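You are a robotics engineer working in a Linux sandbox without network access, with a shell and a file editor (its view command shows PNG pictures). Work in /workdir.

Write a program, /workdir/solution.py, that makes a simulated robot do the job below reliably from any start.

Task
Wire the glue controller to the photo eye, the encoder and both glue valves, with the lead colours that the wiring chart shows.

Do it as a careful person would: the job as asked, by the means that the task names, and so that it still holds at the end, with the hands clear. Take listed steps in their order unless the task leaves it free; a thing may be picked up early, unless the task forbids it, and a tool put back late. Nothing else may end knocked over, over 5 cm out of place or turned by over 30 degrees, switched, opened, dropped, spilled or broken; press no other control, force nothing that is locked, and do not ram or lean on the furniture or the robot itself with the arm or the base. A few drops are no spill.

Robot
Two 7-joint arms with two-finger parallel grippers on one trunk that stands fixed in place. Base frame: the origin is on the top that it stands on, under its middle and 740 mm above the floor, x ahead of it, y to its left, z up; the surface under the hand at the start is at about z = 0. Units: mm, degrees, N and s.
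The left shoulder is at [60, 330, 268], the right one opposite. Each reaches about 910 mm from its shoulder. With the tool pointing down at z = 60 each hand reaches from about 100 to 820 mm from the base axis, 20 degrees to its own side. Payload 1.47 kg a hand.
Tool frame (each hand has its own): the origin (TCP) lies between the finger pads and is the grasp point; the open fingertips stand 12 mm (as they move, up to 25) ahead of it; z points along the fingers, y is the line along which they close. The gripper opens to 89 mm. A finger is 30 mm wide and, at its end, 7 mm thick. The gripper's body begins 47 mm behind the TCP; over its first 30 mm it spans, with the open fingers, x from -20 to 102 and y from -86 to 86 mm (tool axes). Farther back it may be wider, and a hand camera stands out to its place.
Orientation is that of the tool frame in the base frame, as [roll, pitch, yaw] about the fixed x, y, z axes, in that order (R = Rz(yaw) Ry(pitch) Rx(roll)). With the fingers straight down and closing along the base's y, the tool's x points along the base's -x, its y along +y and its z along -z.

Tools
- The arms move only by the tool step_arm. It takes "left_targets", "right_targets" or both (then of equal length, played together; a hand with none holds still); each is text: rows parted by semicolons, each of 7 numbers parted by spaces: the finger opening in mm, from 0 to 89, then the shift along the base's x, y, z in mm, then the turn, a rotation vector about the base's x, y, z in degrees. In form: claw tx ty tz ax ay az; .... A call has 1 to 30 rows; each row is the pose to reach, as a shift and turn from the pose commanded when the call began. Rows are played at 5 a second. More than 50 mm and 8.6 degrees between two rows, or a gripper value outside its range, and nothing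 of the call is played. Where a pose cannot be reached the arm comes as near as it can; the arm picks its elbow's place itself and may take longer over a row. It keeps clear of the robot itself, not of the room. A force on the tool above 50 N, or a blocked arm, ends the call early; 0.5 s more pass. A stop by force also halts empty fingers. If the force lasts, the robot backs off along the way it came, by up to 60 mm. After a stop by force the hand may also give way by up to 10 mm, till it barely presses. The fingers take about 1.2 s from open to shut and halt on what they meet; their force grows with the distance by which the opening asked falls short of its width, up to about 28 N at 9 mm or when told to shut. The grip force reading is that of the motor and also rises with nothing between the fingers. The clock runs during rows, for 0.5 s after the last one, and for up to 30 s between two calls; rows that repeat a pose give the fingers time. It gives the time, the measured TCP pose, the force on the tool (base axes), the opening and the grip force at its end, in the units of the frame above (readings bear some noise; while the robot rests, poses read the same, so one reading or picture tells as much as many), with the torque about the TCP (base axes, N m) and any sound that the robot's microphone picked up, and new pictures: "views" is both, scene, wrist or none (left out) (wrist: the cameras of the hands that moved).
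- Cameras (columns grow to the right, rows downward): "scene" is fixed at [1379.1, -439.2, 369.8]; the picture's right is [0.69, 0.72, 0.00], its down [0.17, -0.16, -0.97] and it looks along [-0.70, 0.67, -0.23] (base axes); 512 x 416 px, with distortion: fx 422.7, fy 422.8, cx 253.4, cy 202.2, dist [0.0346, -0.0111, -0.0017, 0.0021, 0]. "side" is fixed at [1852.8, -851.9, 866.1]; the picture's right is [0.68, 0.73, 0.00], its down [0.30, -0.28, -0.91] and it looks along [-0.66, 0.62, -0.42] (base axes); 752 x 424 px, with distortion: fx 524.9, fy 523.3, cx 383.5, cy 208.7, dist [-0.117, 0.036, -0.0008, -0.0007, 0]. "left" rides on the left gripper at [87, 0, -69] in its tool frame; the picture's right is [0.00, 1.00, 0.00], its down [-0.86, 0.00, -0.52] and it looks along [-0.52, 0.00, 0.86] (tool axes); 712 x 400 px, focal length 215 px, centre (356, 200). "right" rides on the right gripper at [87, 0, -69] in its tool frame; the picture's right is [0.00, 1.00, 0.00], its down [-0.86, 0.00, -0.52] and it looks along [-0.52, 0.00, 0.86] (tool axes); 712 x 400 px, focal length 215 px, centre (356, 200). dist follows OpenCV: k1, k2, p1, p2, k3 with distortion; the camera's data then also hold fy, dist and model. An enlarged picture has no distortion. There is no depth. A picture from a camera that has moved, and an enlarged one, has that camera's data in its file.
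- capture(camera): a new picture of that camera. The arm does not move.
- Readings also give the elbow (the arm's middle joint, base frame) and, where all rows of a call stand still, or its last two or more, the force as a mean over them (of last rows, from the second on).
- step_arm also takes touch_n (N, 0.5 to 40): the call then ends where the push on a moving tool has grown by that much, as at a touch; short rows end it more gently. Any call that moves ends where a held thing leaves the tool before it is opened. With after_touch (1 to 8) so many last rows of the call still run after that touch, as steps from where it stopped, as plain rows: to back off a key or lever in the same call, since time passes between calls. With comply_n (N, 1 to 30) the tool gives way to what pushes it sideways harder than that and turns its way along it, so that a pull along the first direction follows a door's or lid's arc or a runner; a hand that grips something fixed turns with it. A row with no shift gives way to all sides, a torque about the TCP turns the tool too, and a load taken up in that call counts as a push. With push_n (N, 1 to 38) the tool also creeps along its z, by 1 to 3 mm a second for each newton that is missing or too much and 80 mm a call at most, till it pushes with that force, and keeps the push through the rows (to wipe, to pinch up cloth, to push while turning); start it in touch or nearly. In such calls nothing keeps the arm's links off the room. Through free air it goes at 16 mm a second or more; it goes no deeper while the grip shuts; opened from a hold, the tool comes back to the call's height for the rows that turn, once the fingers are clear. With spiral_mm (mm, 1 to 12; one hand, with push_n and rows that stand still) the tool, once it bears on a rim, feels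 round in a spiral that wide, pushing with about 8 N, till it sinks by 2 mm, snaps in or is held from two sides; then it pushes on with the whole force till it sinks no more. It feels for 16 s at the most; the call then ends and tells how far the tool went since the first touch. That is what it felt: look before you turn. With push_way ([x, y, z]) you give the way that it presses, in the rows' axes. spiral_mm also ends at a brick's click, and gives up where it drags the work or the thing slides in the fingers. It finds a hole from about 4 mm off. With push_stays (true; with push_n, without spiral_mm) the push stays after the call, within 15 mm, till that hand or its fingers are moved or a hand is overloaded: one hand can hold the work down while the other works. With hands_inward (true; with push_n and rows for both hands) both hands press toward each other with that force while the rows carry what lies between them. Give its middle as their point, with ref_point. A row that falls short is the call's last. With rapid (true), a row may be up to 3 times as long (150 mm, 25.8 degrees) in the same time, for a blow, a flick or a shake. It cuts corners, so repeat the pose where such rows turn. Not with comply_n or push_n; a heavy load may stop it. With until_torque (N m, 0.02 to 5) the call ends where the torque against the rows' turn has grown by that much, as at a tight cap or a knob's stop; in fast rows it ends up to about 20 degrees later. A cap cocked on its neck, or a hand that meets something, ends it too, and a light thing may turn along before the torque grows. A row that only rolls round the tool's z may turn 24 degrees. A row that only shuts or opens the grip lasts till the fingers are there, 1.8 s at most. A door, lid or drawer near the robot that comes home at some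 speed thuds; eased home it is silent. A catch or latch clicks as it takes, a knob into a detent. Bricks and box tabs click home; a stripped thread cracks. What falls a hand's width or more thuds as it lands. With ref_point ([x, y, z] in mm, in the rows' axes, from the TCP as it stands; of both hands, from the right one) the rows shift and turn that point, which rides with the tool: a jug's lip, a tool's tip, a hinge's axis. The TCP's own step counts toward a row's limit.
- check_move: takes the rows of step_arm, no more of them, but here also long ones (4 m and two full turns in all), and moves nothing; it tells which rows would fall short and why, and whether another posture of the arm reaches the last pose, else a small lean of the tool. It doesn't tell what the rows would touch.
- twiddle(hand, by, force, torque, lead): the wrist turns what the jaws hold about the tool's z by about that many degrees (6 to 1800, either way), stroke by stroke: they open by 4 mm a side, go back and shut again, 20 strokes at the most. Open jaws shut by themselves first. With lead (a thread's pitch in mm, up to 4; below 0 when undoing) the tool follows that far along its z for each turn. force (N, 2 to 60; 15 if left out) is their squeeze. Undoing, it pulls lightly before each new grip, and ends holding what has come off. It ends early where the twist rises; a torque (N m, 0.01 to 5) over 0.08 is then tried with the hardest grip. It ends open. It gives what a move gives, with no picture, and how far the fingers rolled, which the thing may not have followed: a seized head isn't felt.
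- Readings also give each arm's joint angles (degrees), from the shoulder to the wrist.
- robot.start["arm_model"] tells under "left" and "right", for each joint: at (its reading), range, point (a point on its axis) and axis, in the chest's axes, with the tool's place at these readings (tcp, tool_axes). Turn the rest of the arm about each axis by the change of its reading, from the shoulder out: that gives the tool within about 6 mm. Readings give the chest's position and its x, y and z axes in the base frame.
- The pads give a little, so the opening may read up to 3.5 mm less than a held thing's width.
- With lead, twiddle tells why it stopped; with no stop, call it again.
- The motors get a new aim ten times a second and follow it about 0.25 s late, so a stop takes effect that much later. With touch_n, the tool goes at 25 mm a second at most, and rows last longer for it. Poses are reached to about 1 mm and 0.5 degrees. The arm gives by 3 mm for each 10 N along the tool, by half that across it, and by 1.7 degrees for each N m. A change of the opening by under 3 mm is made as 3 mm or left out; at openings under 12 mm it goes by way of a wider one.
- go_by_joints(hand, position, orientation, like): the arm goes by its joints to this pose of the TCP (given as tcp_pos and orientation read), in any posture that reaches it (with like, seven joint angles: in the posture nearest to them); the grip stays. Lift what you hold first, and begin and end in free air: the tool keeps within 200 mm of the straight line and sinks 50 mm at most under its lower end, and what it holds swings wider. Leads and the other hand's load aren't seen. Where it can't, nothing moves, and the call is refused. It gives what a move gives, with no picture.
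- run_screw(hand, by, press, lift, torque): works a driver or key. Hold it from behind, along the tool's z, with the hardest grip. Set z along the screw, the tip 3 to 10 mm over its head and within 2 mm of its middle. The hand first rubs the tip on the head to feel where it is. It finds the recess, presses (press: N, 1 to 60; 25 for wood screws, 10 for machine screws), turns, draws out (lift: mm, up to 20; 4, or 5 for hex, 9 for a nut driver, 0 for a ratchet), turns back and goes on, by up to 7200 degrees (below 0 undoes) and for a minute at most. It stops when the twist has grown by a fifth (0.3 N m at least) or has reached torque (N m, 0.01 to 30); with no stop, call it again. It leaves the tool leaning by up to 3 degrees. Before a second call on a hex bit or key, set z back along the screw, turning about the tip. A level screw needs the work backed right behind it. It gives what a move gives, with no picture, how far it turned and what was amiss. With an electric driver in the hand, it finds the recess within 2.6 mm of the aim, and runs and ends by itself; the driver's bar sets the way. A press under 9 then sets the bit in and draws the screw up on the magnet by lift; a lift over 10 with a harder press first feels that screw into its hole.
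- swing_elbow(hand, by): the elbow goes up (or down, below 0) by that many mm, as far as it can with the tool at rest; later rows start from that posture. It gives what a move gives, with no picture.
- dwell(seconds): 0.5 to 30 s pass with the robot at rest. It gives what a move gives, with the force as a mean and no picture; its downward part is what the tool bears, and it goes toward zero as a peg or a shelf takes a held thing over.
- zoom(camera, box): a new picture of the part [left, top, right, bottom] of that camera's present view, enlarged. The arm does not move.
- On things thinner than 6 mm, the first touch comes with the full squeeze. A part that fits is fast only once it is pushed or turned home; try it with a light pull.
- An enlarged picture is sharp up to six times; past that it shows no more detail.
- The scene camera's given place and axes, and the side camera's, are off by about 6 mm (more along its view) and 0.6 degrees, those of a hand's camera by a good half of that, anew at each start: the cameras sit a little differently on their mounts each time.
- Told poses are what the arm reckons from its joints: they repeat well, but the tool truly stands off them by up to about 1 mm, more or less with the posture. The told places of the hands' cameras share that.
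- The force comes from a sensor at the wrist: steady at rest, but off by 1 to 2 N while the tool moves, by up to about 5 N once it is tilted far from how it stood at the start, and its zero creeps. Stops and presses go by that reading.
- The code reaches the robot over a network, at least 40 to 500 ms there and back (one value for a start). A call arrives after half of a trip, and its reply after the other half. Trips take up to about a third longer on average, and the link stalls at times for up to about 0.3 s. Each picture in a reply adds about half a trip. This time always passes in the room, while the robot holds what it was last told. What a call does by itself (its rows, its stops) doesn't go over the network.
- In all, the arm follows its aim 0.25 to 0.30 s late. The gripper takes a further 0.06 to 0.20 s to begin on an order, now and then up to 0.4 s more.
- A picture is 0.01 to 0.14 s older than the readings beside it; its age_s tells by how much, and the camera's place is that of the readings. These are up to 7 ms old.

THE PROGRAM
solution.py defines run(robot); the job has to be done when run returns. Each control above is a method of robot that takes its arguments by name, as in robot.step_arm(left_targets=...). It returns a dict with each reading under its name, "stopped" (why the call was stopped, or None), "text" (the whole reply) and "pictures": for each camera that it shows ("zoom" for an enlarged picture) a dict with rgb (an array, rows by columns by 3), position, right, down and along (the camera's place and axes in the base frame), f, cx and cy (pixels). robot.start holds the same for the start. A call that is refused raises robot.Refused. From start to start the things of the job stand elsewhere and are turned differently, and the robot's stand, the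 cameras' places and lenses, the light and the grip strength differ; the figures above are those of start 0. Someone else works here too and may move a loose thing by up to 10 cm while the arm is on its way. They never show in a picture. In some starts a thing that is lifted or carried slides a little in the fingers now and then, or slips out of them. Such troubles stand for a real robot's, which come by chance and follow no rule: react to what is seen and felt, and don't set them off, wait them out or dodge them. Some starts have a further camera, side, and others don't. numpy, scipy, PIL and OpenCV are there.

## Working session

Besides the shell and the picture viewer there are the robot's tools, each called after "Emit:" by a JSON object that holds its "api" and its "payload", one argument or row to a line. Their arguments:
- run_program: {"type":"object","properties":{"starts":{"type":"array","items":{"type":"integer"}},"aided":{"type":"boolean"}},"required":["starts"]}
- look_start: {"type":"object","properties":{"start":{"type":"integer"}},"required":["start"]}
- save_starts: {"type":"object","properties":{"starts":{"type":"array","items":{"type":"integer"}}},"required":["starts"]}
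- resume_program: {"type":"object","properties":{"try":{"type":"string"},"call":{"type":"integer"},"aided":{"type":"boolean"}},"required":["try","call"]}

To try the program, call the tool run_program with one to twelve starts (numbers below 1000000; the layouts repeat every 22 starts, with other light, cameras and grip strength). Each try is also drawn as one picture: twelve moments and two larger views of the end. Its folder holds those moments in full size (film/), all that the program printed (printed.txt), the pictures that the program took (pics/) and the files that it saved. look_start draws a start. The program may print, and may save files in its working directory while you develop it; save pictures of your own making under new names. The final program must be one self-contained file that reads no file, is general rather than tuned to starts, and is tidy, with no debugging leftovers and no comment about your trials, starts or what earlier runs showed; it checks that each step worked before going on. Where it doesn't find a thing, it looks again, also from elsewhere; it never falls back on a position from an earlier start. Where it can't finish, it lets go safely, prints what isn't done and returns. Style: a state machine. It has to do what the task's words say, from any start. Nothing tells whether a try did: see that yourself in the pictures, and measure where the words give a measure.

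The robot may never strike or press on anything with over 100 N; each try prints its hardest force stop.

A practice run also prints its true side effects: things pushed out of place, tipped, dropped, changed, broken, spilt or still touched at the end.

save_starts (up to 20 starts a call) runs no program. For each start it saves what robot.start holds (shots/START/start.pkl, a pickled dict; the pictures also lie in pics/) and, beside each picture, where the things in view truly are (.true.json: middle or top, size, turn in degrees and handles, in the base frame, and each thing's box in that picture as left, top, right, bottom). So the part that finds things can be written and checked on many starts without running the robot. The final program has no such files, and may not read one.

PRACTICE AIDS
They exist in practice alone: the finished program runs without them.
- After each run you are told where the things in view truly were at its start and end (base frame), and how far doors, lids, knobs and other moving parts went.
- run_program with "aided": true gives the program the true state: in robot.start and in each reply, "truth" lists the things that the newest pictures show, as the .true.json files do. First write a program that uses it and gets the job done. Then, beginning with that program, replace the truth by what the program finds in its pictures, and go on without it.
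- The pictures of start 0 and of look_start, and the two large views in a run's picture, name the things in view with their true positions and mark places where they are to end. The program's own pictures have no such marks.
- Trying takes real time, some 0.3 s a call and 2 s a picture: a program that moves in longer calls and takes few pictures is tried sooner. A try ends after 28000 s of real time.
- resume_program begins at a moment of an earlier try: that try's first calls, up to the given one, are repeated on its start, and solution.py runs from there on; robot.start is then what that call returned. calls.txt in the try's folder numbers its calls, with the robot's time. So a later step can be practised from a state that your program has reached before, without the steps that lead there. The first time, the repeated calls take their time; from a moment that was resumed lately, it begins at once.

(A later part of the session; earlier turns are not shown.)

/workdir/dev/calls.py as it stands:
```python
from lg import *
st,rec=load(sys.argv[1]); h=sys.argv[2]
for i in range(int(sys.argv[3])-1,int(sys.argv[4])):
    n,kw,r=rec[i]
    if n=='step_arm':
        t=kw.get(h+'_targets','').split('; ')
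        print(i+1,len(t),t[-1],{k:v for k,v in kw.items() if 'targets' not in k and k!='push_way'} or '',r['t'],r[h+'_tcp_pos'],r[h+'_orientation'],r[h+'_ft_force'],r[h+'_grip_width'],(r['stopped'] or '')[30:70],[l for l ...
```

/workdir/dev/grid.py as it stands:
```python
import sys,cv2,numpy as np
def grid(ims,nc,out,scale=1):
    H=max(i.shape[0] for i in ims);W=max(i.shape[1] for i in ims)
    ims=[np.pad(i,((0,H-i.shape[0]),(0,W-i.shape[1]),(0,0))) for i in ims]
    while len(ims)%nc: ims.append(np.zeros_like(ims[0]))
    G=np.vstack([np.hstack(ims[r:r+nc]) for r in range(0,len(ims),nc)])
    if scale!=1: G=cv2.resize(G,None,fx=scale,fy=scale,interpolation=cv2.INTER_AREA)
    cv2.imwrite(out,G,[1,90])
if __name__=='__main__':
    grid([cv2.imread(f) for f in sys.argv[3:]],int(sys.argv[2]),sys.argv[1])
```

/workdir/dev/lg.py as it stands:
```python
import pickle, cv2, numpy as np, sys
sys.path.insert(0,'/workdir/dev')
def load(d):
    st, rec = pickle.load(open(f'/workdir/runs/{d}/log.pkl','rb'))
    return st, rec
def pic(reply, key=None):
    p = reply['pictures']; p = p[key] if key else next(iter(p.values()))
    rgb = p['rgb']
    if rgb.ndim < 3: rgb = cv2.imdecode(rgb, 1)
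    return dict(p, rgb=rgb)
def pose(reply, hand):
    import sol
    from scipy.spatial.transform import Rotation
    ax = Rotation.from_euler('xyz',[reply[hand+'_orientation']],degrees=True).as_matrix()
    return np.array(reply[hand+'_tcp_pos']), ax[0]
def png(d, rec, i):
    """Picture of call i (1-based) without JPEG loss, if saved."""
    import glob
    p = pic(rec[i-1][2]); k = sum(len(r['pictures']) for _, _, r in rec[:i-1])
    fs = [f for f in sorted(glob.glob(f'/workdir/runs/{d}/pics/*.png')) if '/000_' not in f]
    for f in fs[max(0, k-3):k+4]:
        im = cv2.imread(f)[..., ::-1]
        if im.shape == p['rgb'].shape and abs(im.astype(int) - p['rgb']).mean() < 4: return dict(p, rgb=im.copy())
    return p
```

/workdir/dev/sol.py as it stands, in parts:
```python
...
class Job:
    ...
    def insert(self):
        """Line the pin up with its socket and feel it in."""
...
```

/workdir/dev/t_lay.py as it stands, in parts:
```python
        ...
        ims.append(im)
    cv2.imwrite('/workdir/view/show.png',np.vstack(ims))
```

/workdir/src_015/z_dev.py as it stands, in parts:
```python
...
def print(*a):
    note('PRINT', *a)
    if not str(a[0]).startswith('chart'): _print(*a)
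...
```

```bash
cd /workdir && for s in 33 41 43 39; do echo "== $s"; grep -B6 -A2 "Setback: \(the fingers came\|a move\)" runs/018_start$s/notes.txt | grep -v "  socket\|  felt" | cut -c1-135 | head -32; done; grep -h "  down\|closed" runs/018_start*/notes.txt | awk '/down/{t=$3;s=$4} /closed/{print t,s,$(NF-1),$NF}' | tr -d '[]' | awk '{print $1,$2,($NF=="DRAW"?$(NF-1):$NF)}' | sort -k2 -n | tr '\n' ';'
```

```text
== 33
[11] PRINT chart: GLUE 2 - blue - VALVE B
[11] PRINT chart: SPEED - green - ENCODER
[14] {'GLUE 1': [566.0, 70.5], 'TRIGGER': [566.0, 124.5], 'GLUE 2': [566.0, 178.5], 'SPEED': [566.0, 232.5], 'VALVE A': [566.8, 365.6],
[17] bench (array([ 200., -444.]), array([876., 748.]))
[17] loose 2 y(658,-55,52|1.7) y(613,-22,52|1.6) g(626,291,-75|1.8) g(680,306,-75|1.7) r(729,254,-83|1.8) r(784,259,-83|1.7) b(800,58,1
[19] pick left yellow [611.3 -24.2   7. ] 53 TRIGGER 0.0 (4, 4, False, 14.0) 0.8
[22] PRINT Setback: the fingers came down on something
[26] loose 2 y(658,-55,52|1.8) y(613,-22,52|1.7) g(626,292,-75|1.8) g(680,306,-75|1.7) r(729,254,-83|1.7) r(784,259,-83|1.7) b(800,58,1
[29] pick right yellow [612.6 -23.9   7. ] 54 PHOTO EYE 0.0 (4, 4, False, 14.0) 0.8
[32] PRINT Setback: the fingers came down on something
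[36] loose 2 y(658,-55,51|1.7) y(613,-22,52|1.6) g(625,292,-76|1.7) g(680,305,-75|1.7) r(729,253,-83|1.7) r(784,259,-83|1.7) b(799,58,1
[38] pick right yellow [611.9 -24.2   7. ] 54 PHOTO EYE 0.0 (4, 4, False, 14.0) 2.3
[41] PRINT Setback: the fingers came down on something
[45] loose 2 y(658,-55,54|1.7) y(612,-22,52|1.5) g(625,292,-75|1.8) g(680,305,-75|1.8) r(729,254,-83|1.8) r(784,258,-83|1.8) b(800,58,1
[47] pick right yellow [611.2 -23.9   7. ] 56 PHOTO EYE 0.0 (0, 12, False, 14.0) 3.7
== 41
[223]   in hand [-0.7  0. ]
[226]   pushed True 0.9 [33.  -1.9 -4. ] 13.5 [-0.8 -0.  -1.6 -0.1  2.  -0.8]
[230] STOPPED stopped in row 2 (left hand): the force on the tool passed its limit at 50 N (the readings are from after the stop); the 
[230] PRINT Setback: a move was stopped: stopped in row 2 (left hand): the force on the tool passed its limit at 50 N (the readings are
[235] loose 2 b(825,88,105|1.8)
[237] pick left blue [824.9  89.1   7. ] 104 VALVE B nan (-17, -16, False, 14.0) 6.6
== 43
[106]   pushed True 0.8 [30.3 -0.4 -1.3] 13.7 [-1.4 -0.1  1.   0.1  4.  -0.1]
[114] loose 2 g(686,294,-109|1.6) r(719,191,-100|1.7) r(773,181,-99|1.7) b(756,-23,66|1.7) b(807,-45,66|1.6)
[116] pick left green [684.1 286.7   7. ] -109 ENCODER 0.0 (10, 0, False, 14.0) 1.2
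[120]   down False -0.7 [-0.6 -0.1  1.4]
[121]   closed [-0.9  0.   2.6] 13.7 [ 0.  -0.   0.7] 
[123] STOPPED stopped in row 12 (left hand): the held thing left the tool; the commanded pose is now the measured one
[123] PRINT Setback: a move was stopped: stopped in row 12 (left hand): the held thing left the tool; the commanded pose is now the mea
[127] loose 2 g(634,364,-159|1.7) r(721,199,-100|1.7) r(774,181,-101|1.7) b(755,-22,68|1.7) b(807,-45,66|1.6)
[129] pick left green [632.6 360.5   7. ] -159 ENCODER 0.0 (10, 0, False, 14.0) 2.1
== 39
False -1.5 -0.;False -1.5 -0.1;False -1.3 -0.;False -1.3 0.1;False -1.2 0.6;False -1.1 0.2;False -1.1 0.4;False -1.0 -0.1;False -0.9 -0.8;False -0.8 -0.;False -0.8 -0.1;False -0.8 0.7;False -0.8 0.9;False -0.7 0.1;False -0.7 0.6;False -0.7 0.7;False -0.7 0.8;False -0.6 -0.1;False -0.6 0.4;False -0.6 0.4;False -0.5 -0.1;False -0.5 -0.6;False -0.5 0.3;False -0.5 0.7;False -0.5 0.8;False -0.5 1.;False -0.5 1.1;False -0.4 -0.;False -0.4 -0.;False -0.4 -0.;False -0.4 -0.2;False -0.4 -0.4;False -0.4 0.1;False -0.4 0.2;False -0.4 0.4;False -0.4 0.7;False -0.4 0.9;False -0.4 1.1;False -0.4 1.3;False -0.3 -0.;False -0.3 0.2;False -0.3 0.8;False -0.3 1.;False -0.2 0.5;False -0.2 0.7;False -0.2 1.1;False -0.2 1.3;False -0.2 1.3;False -0.1 -0.1;False -0.1 0.1;False -0.1 0.2;False -0.1 0.3;False -0.1 0.3;False -0.1 0.6;False -0.1 0.9;False -0.0 0.3;False -0.0 0.3;False -0.0 0.8;False 0.0 -0.;False 0.0 0.3;False 0.0 0.6;False 0.1 0.5;False 0.1 0.7;False 0.2 0.1;False 0.2 0.1;False 0.2 0.2;False 0.2 0.2;False 0.2 0.3;False 0.2 0.6;False 0.2 0.9;False 0.3 -0.1;False 0.3 0.;False 0.3 0.3;False 0.3 0.7;False 0.3 0.8;False 0.4 -0.;False 0.4 0.1;False 0.4 0.2;False 0.4 0.3;False 0.4 0.5;False 0.5 0.1;False 0.5 0.2;False 0.5 0.4;False 0.5 0.6;False 0.5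 0.7;False 0.5 0.7;False 0.5 0.8;False 0.5 1.;False 0.5 1.1;False 0.6 -0.3;False 0.6 0.3;False 0.6 0.4;False 0.6 0.5;False 0.6 0.6;False 0.6 0.9;False 0.6 0.9;False 0.7 -0.1;False 0.7 0.4;False 0.8 -0.9;False 0.8 0.2;False 0.8 0.3;False 0.9 0.2;False 0.9 0.2;False 0.9 0.7;False 1.0 -0.5;False 1.0 -0.6;False 1.0 0.5;False 1.0 0.5;False 1.0 0.6;False 1.1 0.8;False 1.2 0.3;False 1.2 1.1;False 1.3 2.8;False 1.5 0.4;False 1.8 0.;
```

```bash
cd /workdir && python3 dev/calls.py 018_start33 left 18 23; python3 dev/calls.py 018_start33 right 30 33;  python3 dev/calls.py 018_start41 left 225 232; python3 dev/calls.py 018_start43 left 121 124; python3 - <<'EOF'
import sys; sys.path.insert(0,'dev')
from lg import *
from grid import grid
ims=[]
for d,i in (('018_start33',19),('018_start33',29),('018_start41',223),('018_start43',116),('018_start43',113),('018_start43',126)):
    st,rec=load(d)
    while not rec[i-1][2]['pictures']: i-=1
    im=pic(rec[i-1][2])['rgb'][...,::-1].copy(); cv2.putText(im,d[9:]+':'+str(i),(5,25),0,0.9,(255,0,255),2); ims.append(im)
grid(ims,3,'/workdir/view/show.png',0.62)
EOF
```

```text
18 19 26.00 -28.50 -440.68 -143.66 26.88 18.54 -126.20  33.7 [608.0, -39.9, 106.2] [175.9, 3.9, -128.1] [0.2, 0.1, -0.1] 26.4  
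20 1 26.00 -1.47 1.10 -34.83 0.00 -0.00 1.00  36.2 [605.9, -39.0, 72.6] [176.0, 3.8, -127.1] [0.0, 0.3, 0.4] 26.4  
21 1 26.00 -0.35 2.54 -25.87 0.00 0.00 0.00  37.5 [605.9, -36.1, 46.4] [175.9, 3.8, -127.1] [0.2, 0.4, 0.0] 26.4  
22 4 26.00 -0.26 1.85 -16.99 0.00 0.00 0.00 {'touch_n': 6} 39.4 [606.3, -34.5, 32.7] [176.0, 3.8, -127.1] [0.1, 0.4, 0.4] 26.4 the force on the tool changed by as much 
23 3 26.00 0.95 -5.69 59.72 0.00 0.00 0.00  41.6 [607.2, -39.3, 90.8] [176.1, 3.9, -127.1] [0.2, 0.3, 0.2] 26.4  
30 1 26.00 0.11 1.30 -34.83 0.00 -0.00 2.00  58.1 [607.3, -38.3, 71.7] [175.7, 3.8, -126.2] [0.1, 0.0, 0.1] 25.7  
31 1 26.00 -0.40 2.53 -25.87 0.00 0.00 0.00  59.4 [606.9, -35.5, 45.8] [175.8, 3.9, -126.2] [0.0, -0.1, -0.1] 26.0  
32 4 26.00 -0.29 1.85 -16.99 0.00 0.00 0.00 {'touch_n': 6} 61.2 [606.8, -33.7, 33.0] [175.7, 3.9, -126.2] [0.2, -0.1, 0.3] 26.0  the force on the tool changed by as muc 
33 3 26.00 1.23 -5.94 59.69 0.00 -0.00 0.00  62.7 [607.8, -39.2, 92.8] [175.8, 3.9, -126.2] [0.1, 0.0, -0.4] 26.0  
225 6 0.00 -20.00 0.00 0.00 -0.00 0.00 0.00 {'touch_n': 7} 404.3 [607.4, 176.5, 66.3] [-179.9, -2.2, 0.0] [2.7, -1.3, -0.2] 13.5 the force on the tool changed by as much 
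226 9 0.00 0.00 0.00 0.00 0.00 0.00 0.00 {'push_n': 34, 'comply_n': 1} 406.9 [586.4, 176.8, 64.4] [179.2, -4.3, -0.1] [33.0, -1.9, -4.0] 13.5  ['heard: snap']
227 2 0.00 4.95 -0.28 -0.80 0.00 0.00 0.00  408.2 [586.1, 176.8, 64.3] [179.1, -3.9, -0.1] [18.2, -0.4, 1.7] 13.5  
228 2 0.00 2.73 -0.06 0.34 0.00 0.00 0.00  409.5 [586.4, 176.7, 64.2] [179.2, -4.2, -0.1] [19.5, -1.6, -1.0] 13.5  
229 1 26.00 0.00 0.00 0.00 0.00 0.00 0.00  412.2 [586.3, 176.7, 64.2] [179.4, -4.2, -0.1] [1.3, -0.6, 0.0] 25.7  
230 4 26.00 15.95 0.39 74.92 -0.00 0.00 0.00  413.4 [586.3, 176.4, 61.7] [179.4, -4.1, -0.1] [1.8, -0.8, 0.1] 25.7 the force on the tool passed its limit a 
231 3 26.00 -4.29 0.64 59.84 -0.00 0.00 0.00  414.9 [581.4, 177.8, 121.5] [179.4, -4.2, -0.1] [1.5, -0.5, 0.0] 25.7  
232 10 20.00 54.56 222.75 128.46 0.57 -17.90 0.24  418.6 [637.0, 399.8, 250.5] [-180.0, -22.2, 0.2] [1.4, -0.3, -0.5] 19.5  
121 1 0.00 0.00 0.00 0.00 0.00 0.00 0.00  240.4 [688.5, 299.5, 27.8] [179.9, 9.9, 71.1] [-0.9, 0.0, 2.6] 13.7  
122 4 0.00 4.52 13.14 78.78 -0.00 -0.00 -0.00  242.1 [691.8, 312.9, 104.6] [180.0, 9.9, 71.1] [-0.5, -0.4, -0.8] 13.7  
123 13 0.00 -53.91 181.42 -40.10 0.00 0.00 -71.00  245.6 [638.9, 494.1, 90.7] [179.9, 9.8, 0.1] [-0.1, -0.1, -0.2] 0.0  the held thing left the tool; the comma ['heard: thud']
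124 1 19.00 0.00 0.00 0.00 0.00 0.00 0.00  247.1 [638.8, 494.2, 90.6] [179.9, 9.9, 0.1] [-0.2, -0.1, -0.1] 18.6  
```

View /workdir/view/show.png

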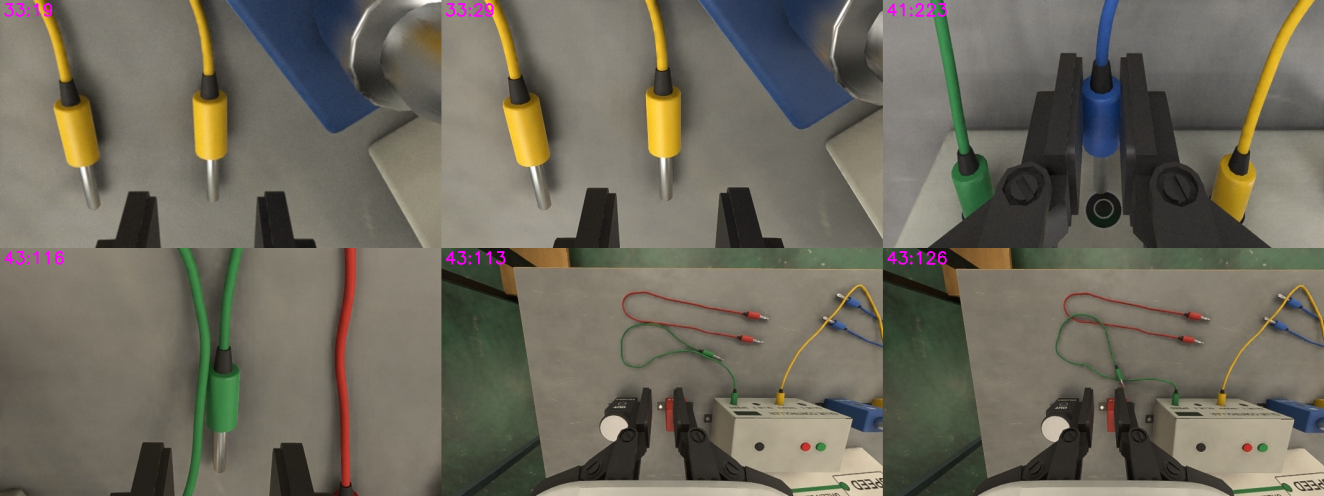

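```bash
cd /workdir && cat > solution.py <<'EOF'
def run(robot):
    h='left'
    def show(r): print(r[h+'_tcp_pos'], r[h+'_orientation'], r[h+'_ft_force'], r[h+'_moment'], (r['stopped'] or '')[30:70])
    show(robot.start)
    robot.zoom(camera='scene', box=[150,180,350,340])
    for d in ('2 0 0','3 0 0.5','4 0 0.5','0 0 4','0 0 4','0 0 5','0 0 7','0 0 8'):
        show(robot.step_arm(left_targets='26 '+d+' 0 0 0'))
EOF
grep -h "pushed\|half in\|press \|on boot\|spiral " runs/018_start*/notes.txt | grep -v "True .* 1[34]\.[0-9] \[" | cut -c1-110
```

```text
[66]   pushed True -4.3 [15.7  0.   9. ] 9.9 [-2.3  0.4  4.9 -0.3  5.4  0. ]
[269]   half in 16.6 [ 8.8 -0.8 -2.8] 13.9
[269]   pushed False 16.6 [ 8.8 -0.8 -2.8] 13.9 [-0.2  0.6  1.3  0.3  0.6 -0.3]
[113]   spiral 16.0 [ 1.6 -0.4 -0.4] 14.0 [-0.4 -0.1  1.2 -0.1  1.1 -0.5]
[32]   half in 15.9 [ 8.8  1.9 -3.2] 13.6
[32]   pushed False 15.9 [ 8.8  1.9 -3.2] 13.6 [-0.5  0.6  1.7  0.4  1.2 -0.3]
[41]   on boot 6.4 [-0.2  0.2  0.1]
[42]   press True [36.8  1.6 -2.3] 7.6 [-21.1   0.4   2.7  -0.3   7.7   0.3]
[174]   half in 20.2 [16.3 -6.3 -6.9] 13.6
[174]   pushed False 20.2 [16.3 -6.3 -6.9] 13.6 [-0.5  0.7  1.4  0.8  1.6 -0.1]
[59]   spiral 12.2 [ 1.9 -0.7 -0.2] 13.6 [-0.3 -0.7  0.7  0.1  0.7  0.2]
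[60]   half in 12.2 [ 3.2  1.  -0.7] 13.6
[60]   pushed False 12.2 [ 3.2  1.  -0.7] 13.6 [-0.2 -0.8  0.7  0.2  0.6  0.2]
[67]   on boot 6.5 [-0.4 -0.1 -0.9]
[68]   press True [36.5  0.6  0.1] 7.7 [-19.4  -1.    2.6  -0.4   8.    0.5]
[115]   spiral 16.3 [1.4 0.6 0. ] 13.9 [-0.7 -0.1  1.2 -0.2  2.1 -0.2]
[138]   spiral 15.1 [ 1.1  0.6 -0.2] 13.6 [-0.5 -0.1  1.2 -0.2  1.7  0.1]
[205]   half in 15.3 [ 7.2 -2.7 -1. ] 13.9
[205]   pushed False 15.3 [ 7.2 -2.7 -1. ] 13.9 [-0.3  0.   0.3  0.6  0.8  0.3]
[73]   spiral 17.1 [ 1.5  0.7 -0.8] 13.5 [-0.6 -0.4  1.  -0.1  1.9  0.2]
[96]   spiral 15.1 [ 1.4 -0.2  0.1] 13.5 [-0.5 -0.5  0.9 -0.4  1.4  0.7]
[174]   spiral 15.1 [ 1.1 -0.5 -1.1] 13.9 [-0.9 -0.4  0.9 -0.   2.3  0.1]
[175]   half in 15.0 [ 7.2  1.7 -3.5] 13.9
[175]   pushed False 15.0 [ 7.2  1.7 -3.5] 13.9 [-1.1 -0.6  1.2 -0.3  2.9  0.3]
[135]   spiral 15.0 [ 1.3 -0.5 -0.2] 13.5 [-0.2  0.8  0.3  0.3  0.5 -2.3]
[268]   spiral 15.6 [ 1.2 -1.   0. ] 13.5 [ 0.2 -1.9 -0.3 -1.5 -0.6  0.4]
[142]   spiral 14.8 [ 0.9  0.  -0.6] 13.7 [-0.2 -0.2 -0.6 -0.3  0.6  1.2]
```

Emit:
{"api": "resume_program", "payload": {
  "try": "018_start41",
  "call": 229
}}

```text
start 41: the program ran to its end; ended at 421 s after 9 calls; force stops 0; side effects: none; picture: runs/019_start41/film.png
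truly, at the start (base frame, mm): yellow lead middle [671.0, -214.0, 3.0]; yellow plug middle [639.0, -30.0, 7.0], turned -147.0 degrees; yellow plug middle [695.0, -29.0, 7.0], turned 23.0 degrees; green lead middle [647.0, 348.0, 3.0]; green plug middle [599.0, 164.0, 7.0], turned -48.0 degrees; green plug middle [655.0, 173.0, 7.0], turned -168.0 degrees; red lead middle [828.0, 447.0, 3.0]; red plug middle [738.0, 284.0, 7.0], turned 163.0 degrees; red plug middle [791.0, 265.0, 7.0], turned 161.0 degrees; blue lead middle [728.0, -80.0, 3.0]; blue plug middle [754.0, 105.0, 7.0], turned 163.0 degrees; blue plug middle [808.0, 88.0, 7.0], turned 166.0 degrees; wiring chart middle [312.0, 87.0, 133.0], turned 98.0 degrees
truly, at the end (base frame, mm): yellow lead middle [731.0, -35.0, 16.0]; yellow plug middle [569.0, -195.0, 45.0], turned -87.0 degrees; yellow plug middle [569.0, 123.0, 45.0], turned 88.0 degrees; green lead middle [738.0, 344.0, 17.0]; green plug middle [569.0, 495.0, 45.0], turned -92.0 degrees; green plug middle [569.0, 231.0, 45.0], turned -91.0 degrees; red lead middle [733.0, 225.0, 15.0]; red plug middle [569.0, 365.0, 45.0], turned 90.0 degrees; red plug middle [569.0, 69.0, 45.0], turned -94.0 degrees; blue lead middle [723.0, 17.0, 11.0]; blue plug middle [570.0, 177.0, 45.0], turned 86.0 degrees; blue plug middle [823.0, 100.0, 7.0], turned 13.0 degrees; wiring chart middle [312.0, 87.0, 133.0], turned 98.0 degrees
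[586.5, 176.4, 64.1] [179.4, -4.2, -0.1] [1.3, -0.6, 0.0] [0.1, 0.17, 0.0] 
[586.6, 176.3, 63.8] [179.4, -4.3, -0.1] [8.1, 0.6, 7.2] [0.24, 0.64, -0.08] 
[586.5, 175.6, 62.2] [179.3, -4.1, -0.1] [4.3, 1.0, 6.8] [0.11, 0.48, -0.06] 
[589.0, 175.4, 59.1] [179.3, -4.1, 0.0] [4.4, -0.5, 3.1] [0.04, 0.42, 0.06] 
[588.4, 175.6, 60.0] [179.5, -3.9, 0.1] [5.5, -0.6, -1.5] [0.14, 0.39, 0.07] 
[587.6, 174.9, 65.1] [179.4, -4.1, -0.1] [1.4, -0.6, 0.0] [0.09, 0.2, 0.0] 
[587.9, 175.0, 70.9] [179.4, -4.2, -0.1] [1.4, -0.5, 0.1] [0.07, 0.21, 0.0] 
[587.2, 175.1, 77.5] [179.4, -4.2, -0.1] [1.3, -0.5, 0.1] [0.06, 0.19, -0.01] 
[587.6, 174.9, 85.8] [179.4, -4.2, -0.1] [1.1, -0.6, 0.0] [0.09, 0.16, 0.0]
```

```bash
cd /workdir && python3 - <<'EOF'
import sys; sys.path.insert(0,'dev')
from lg import *
for d,rng in (('018_start41',range(217,233)),('015_start13',range(110,116))):
    st,rec=load(d)
    for i in rng:
        n,kw,r=rec[i-1]
        if n=='step_arm': print(i,kw.get('left_targets','').split('; ')[-1],r['t'],r['left_tcp_pos'],r['left_joint angles'],r['left_elbow'])
print(st['arm_model']['left']['range'])
st,rec=load('018_start41'); print(rec[225][2]['text'][:700]); print(rec[226][2]['text'][:300])
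EOF
```

```text
217 26.00 0.00 0.00 -1.92 0.00 0.00 0.00 391.1 [748.1, 83.4, 27.5] [15.9, 69.4, 12.7, 43.0, -17.8, 65.2, -80.8] [337.8, 239.0, 323.1]
218 0.00 0.00 0.00 0.00 0.00 0.00 0.00 392.7 [748.2, 83.4, 27.0] [15.9, 69.5, 12.7, 42.8, -17.7, 65.2, -80.8] [337.8, 239.0, 323.1]
219 0.00 -7.02 -3.59 79.61 0.00 0.00 0.00 394.5 [740.4, 78.6, 106.3] [16.2, 62.1, 13.4, 43.5, -16.9, 72.1, -80.9] [327.9, 239.0, 360.0]
220 0.00 -104.54 97.11 -41.30 -2.74 3.77 107.95 398.7 [637.1, 176.1, 65.2] [16.1, 37.8, -1.9, 90.3, 2.7, 55.8, 12.8] [273.1, 270.0, 467.0]
222 0.00 -3.34 0.90 0.98 -0.00 -6.25 0.00 400.4 [632.7, 177.8, 66.1] [17.4, 33.1, -2.7, 99.5, 1.4, 45.5, 13.9] [255.0, 271.1, 485.0]
224 0.00 -8.70 -0.20 0.00 0.00 0.00 -0.00 401.9 [625.0, 176.9, 66.5] [17.6, 31.8, -2.7, 101.6, 1.4, 44.7, 14.2] [250.0, 272.0, 489.0]
225 0.00 -20.00 0.00 0.00 -0.00 0.00 0.00 404.3 [607.4, 176.5, 66.3] [18.4, 28.9, -2.8, 106.4, 1.0, 42.7, 15.2] [239.0, 273.0, 499.2]
226 0.00 0.00 0.00 0.00 0.00 0.00 0.00 406.9 [586.4, 176.8, 64.4] [18.8, 24.8, -2.6, 114.2, 1.1, 36.6, 15.6] [222.1, 276.8, 512.0]
227 0.00 4.95 -0.28 -0.80 0.00 0.00 0.00 408.2 [586.1, 176.8, 64.3] [18.6, 24.9, -2.4, 113.9, 1.3, 37.2, 15.4] [223.1, 277.2, 512.0]
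228 0.00 2.73 -0.06 0.34 0.00 0.00 0.00 409.5 [586.4, 176.7, 64.2] [18.8, 24.9, -2.5, 114.1, 1.1, 36.8, 15.5] [222.3, 277.0, 511.9]
229 26.00 0.00 0.00 0.00 0.00 0.00 0.00 412.2 [586.3, 176.7, 64.2] [18.9, 24.9, -2.6, 114.0, 0.8, 36.9, 15.8] [222.3, 277.0, 511.9]
230 26.00 15.95 0.39 74.92 -0.00 0.00 0.00 413.4 [586.3, 176.4, 61.7] [18.9, 25.2, -2.6, 114.0, 0.8, 36.7, 15.8] [223.9, 276.0, 510.9]
231 26.00 -4.29 0.64 59.84 -0.00 0.00 0.00 414.9 [581.4, 177.8, 121.5] [19.0, 18.2, -2.7, 113.2, 0.3, 44.5, 16.1] [193.9, 286.1, 530.0]
232 20.00 54.56 222.75 128.46 0.57 -17.90 0.24 418.6 [637.0, 399.8, 250.5] [2.9, 6.0, -10.9, 113.9, 6.5, 38.3, -11.8] [143.0, 336.0, 553.9]
110 0.00 -20.00 0.00 0.00 0.00 0.00 0.00 195.6 [618.2, 494.6, 66.1] [-13.4, 32.6, -3.5, 99.7, 2.2, 48.2, -18.1] [256.0, 379.9, 486.0]
111 0.00 0.00 0.00 0.00 0.00 0.00 0.00 203.3 [601.0, 495.4, 65.5] [-13.9, 29.4, -3.5, 105.4, 2.7, 44.7, -18.5] [243.0, 378.9, 497.9]
112 0.00 0.00 0.00 0.00 0.00 0.00 0.00 205.9 [582.6, 494.8, 66.6] [-14.8, 24.0, -3.0, 115.4, 3.7, 35.2, -20.5] [221.0, 375.0, 513.9]
113 0.00 4.29 -0.09 -0.56 0.00 0.00 0.00 207.4 [582.7, 494.9, 66.2] [-14.7, 24.4, -3.1, 114.6, 3.5, 36.2, -20.3] [221.8, 376.0, 513.0]
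114 0.00 2.60 -0.39 0.48 0.00 0.00 0.00 208.6 [582.8, 495.0, 65.8] [-14.7, 24.6, -3.2, 114.3, 3.5, 36.7, -20.2] [222.9, 376.0, 513.1]
115 26.00 0.00 0.00 0.00 0.00 0.00 0.00 210.4 [582.9, 495.0, 65.8] [-14.7, 24.6, -3.2, 114.3, 3.5, 36.7, -20.2] [222.9, 376.0, 513.1]
[[-175.0, 175.0], [-116.0, 118.0], [-175.0, 175.0], [-3.0, 181.0], [-175.0, 175.0], [-95.0, 178.0], [-175.0, 175.0]]
t: 406.9
left_tcp_pos: [586.4, 176.8, 64.4]
left_orientation: [179.2, -4.3, -0.1]
left_ft_force: [33.0, -1.9, -4.0]
left_mean force: [20.92, -1.89, -2.09]
left_moment: [-1.11, 0.87, -0.83]
left_grip_width: 13.5
left_gripper_force: 27.6
left_joint angles: [18.8, 24.8, -2.6, 114.2, 1.1, 36.6, 15.6]
left_elbow: [222.1, 276.8, 512.0]
right_tcp_pos: [479.6, -520.5, 260.2]
right_orientation: [-180.0, 0.2, -0.1]
right_ft_force: [0.0, 0.4, 0.1]
right_mean force: [0.01, 0.45, 0.19]
right_moment: [-0.07, -0.02, -0.01]
right_grip_width: 20.8
right_gripper_force: 0.0
right_joint angles: [-9.3, -2.8, -14.8, 114.6, -0.9, 68.2, -23.6]
right_elbow: [93.9, -349.1, 563.0]
left joints allow a turn about the to
t: 408.2
left_tcp_pos: [586.1, 176.8, 64.3]
left_orientation: [179.1, -3.9, -0.1]
left_ft_force: [18.2, -0.4, 1.7]
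left_moment: [0.07, -0.34, -0.03]
left_grip_width: 13.5
left_gripper_force: 28.0
left_joint angles: [18.6, 24.9, -2.4, 113.9, 1.3, 37.2, 15.4]
left_elbow: [223.1, 277.2, 512.0]
right_tc
```

```bash
cd /workdir; wc -l src/*.py; cat src/a_head.py
```

```text
  106 src/a_head.py
  298 src/b_see.py
  270 src/c_plan.py
  135 src/d_move.py
  549 src/e_job.py
   37 src/z_dev.py
 1395 total
"""Wire a glue controller to its photo eye, encoder and two glue valves.

The robot reads the lead colours off the wiring chart, finds the sockets and
the leads with its hand cameras, and pushes the eight plugs home one by one.
A plug that cannot be gripped well enough for that is first moved to a better
place.  Units: mm, degrees, N; base frame unless said otherwise.
"""
from collections import Counter, namedtuple
from functools import partial
from itertools import product

import cv2
import numpy as np
from scipy.ndimage import distance_transform_edt, map_coordinates, maximum_filter
from scipy.sparse.csgraph import dijkstra
from scipy.spatial.transform import Rotation

HANDS = ('left', 'right')
UP = np.array([0.0, 0.0, 1.0])

# The chart's rows from the top, which is also the order of the controller's sockets.
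ROWS = (('GLUE 1', 'VALVE A'), ('TRIGGER', 'PHOTO EYE'), ('GLUE 2', 'VALVE B'), ('SPEED', 'ENCODER'))
WORK_ORDER = ('PHOTO EYE', 'ENCODER', 'VALVE A', 'VALVE B')
HOUSINGS = {'red': 'VALVE A', 'yellow': 'PHOTO EYE', 'blue': 'VALVE B', 'black': 'ENCODER'}
# Each colour's hue, the half width of its range, and its strength against the grey of the bench.
HUES = {'red': (2, 19, 0.87), 'yellow': (46, 19, 1.27), 'green': (135, 35, 0.48), 'blue': (221, 30, 0.8)}

SOCKET_Z = 45.0          # height of the sockets; they all face along +x
SOCKET_PITCH = 54.0
BARREL_R, BARREL_HALF = 7.0, 14.0   # a plug is placed by its barrel's middle and its pin's heading
PIN_R, PIN_LENGTH = 3.2, 30.0
BOOT_END = 24.0
CORD_R, CORD_LENGTH = 2.25, 600.0
FINGER_TIP, FINGER_HALF, FINGER_THICK = 25.0, 15.5, 7.0

Plug = namedtuple('Plug', 'colour at heading score')
Chart = namedtuple('Chart', 'top across downward colours')


# ---------------------------------------------------------------- geometry

def unit(v):
    return v / np.linalg.norm(v, axis=-1, keepdims=True)


def level(heading):
    """Level unit vectors with these headings."""
    a = np.radians(heading)
    return np.stack([np.cos(a), np.sin(a), np.zeros_like(a)], -1)


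def bearing(v):
    return np.degrees(np.arctan2(v[..., 1], v[..., 0]))


def wrap(angle):
    return (angle + 180) % 360 - 180


def lattice(*axes):
    """All combinations of the values on the axes, one to a row."""
    return np.stack(np.meshgrid(*axes, indexing='ij'), -1).reshape(-1, len(axes)).astype(float)


def span(half, step):
    return np.arange(-half, half + step / 2, step)


def climb(score, start, stages):
    """Maximise score(candidates) on ever finer lattices; a stage lists (half width, step) by parameter."""
    best = np.asarray(start, float)
    for stage in stages:
        tries = best + lattice(*(span(*axis) for axis in stage))
        scores = score(tries)
        best = tries[scores.argmax()]
    return best, float(scores.max())


def tool_axes(poses):
    """Axes of poses (x, y, z, heading of the tool's x, lean of the fingers toward +x and toward +y)."""
    poses = np.atleast_2d(poses)
    x = level(poses[:, 3])
    upright = np.stack([x, np.cross(-UP, x), np.broadcast_to(-UP, x.shape)], -1)
    lean = np.column_stack([poses[:, 5], -poses[:, 4], np.zeros(len(poses))])
    return Rotation.from_rotvec(lean, degrees=True).as_matrix() @ upright


def as_poses(points, axes):
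    """The inverse of tool_axes."""
    z = axes[:, :, 2]
    lean = unit(z[:, :2] + 1e-12) * np.degrees(np.arccos(np.clip(-z[:, 2:], -1, 1)))
    back = Rotation.from_rotvec(np.column_stack([-lean[:, 1], lean[:, 0], np.zeros(len(z))]), degrees=True)
    return np.column_stack([points, bearing(back.apply(axes[:, :, 0])), lean])


def moved(pose, shift):
    out = np.array(pose, float)
    out[..., :3] += shift
    return out


def backed(poses, distance):
    """The poses drawn back along the fingers."""
    return moved(poses, -distance * tool_axes(poses)[:, :, 2].reshape(np.shape(poses)[:-1] + (3,)))
```

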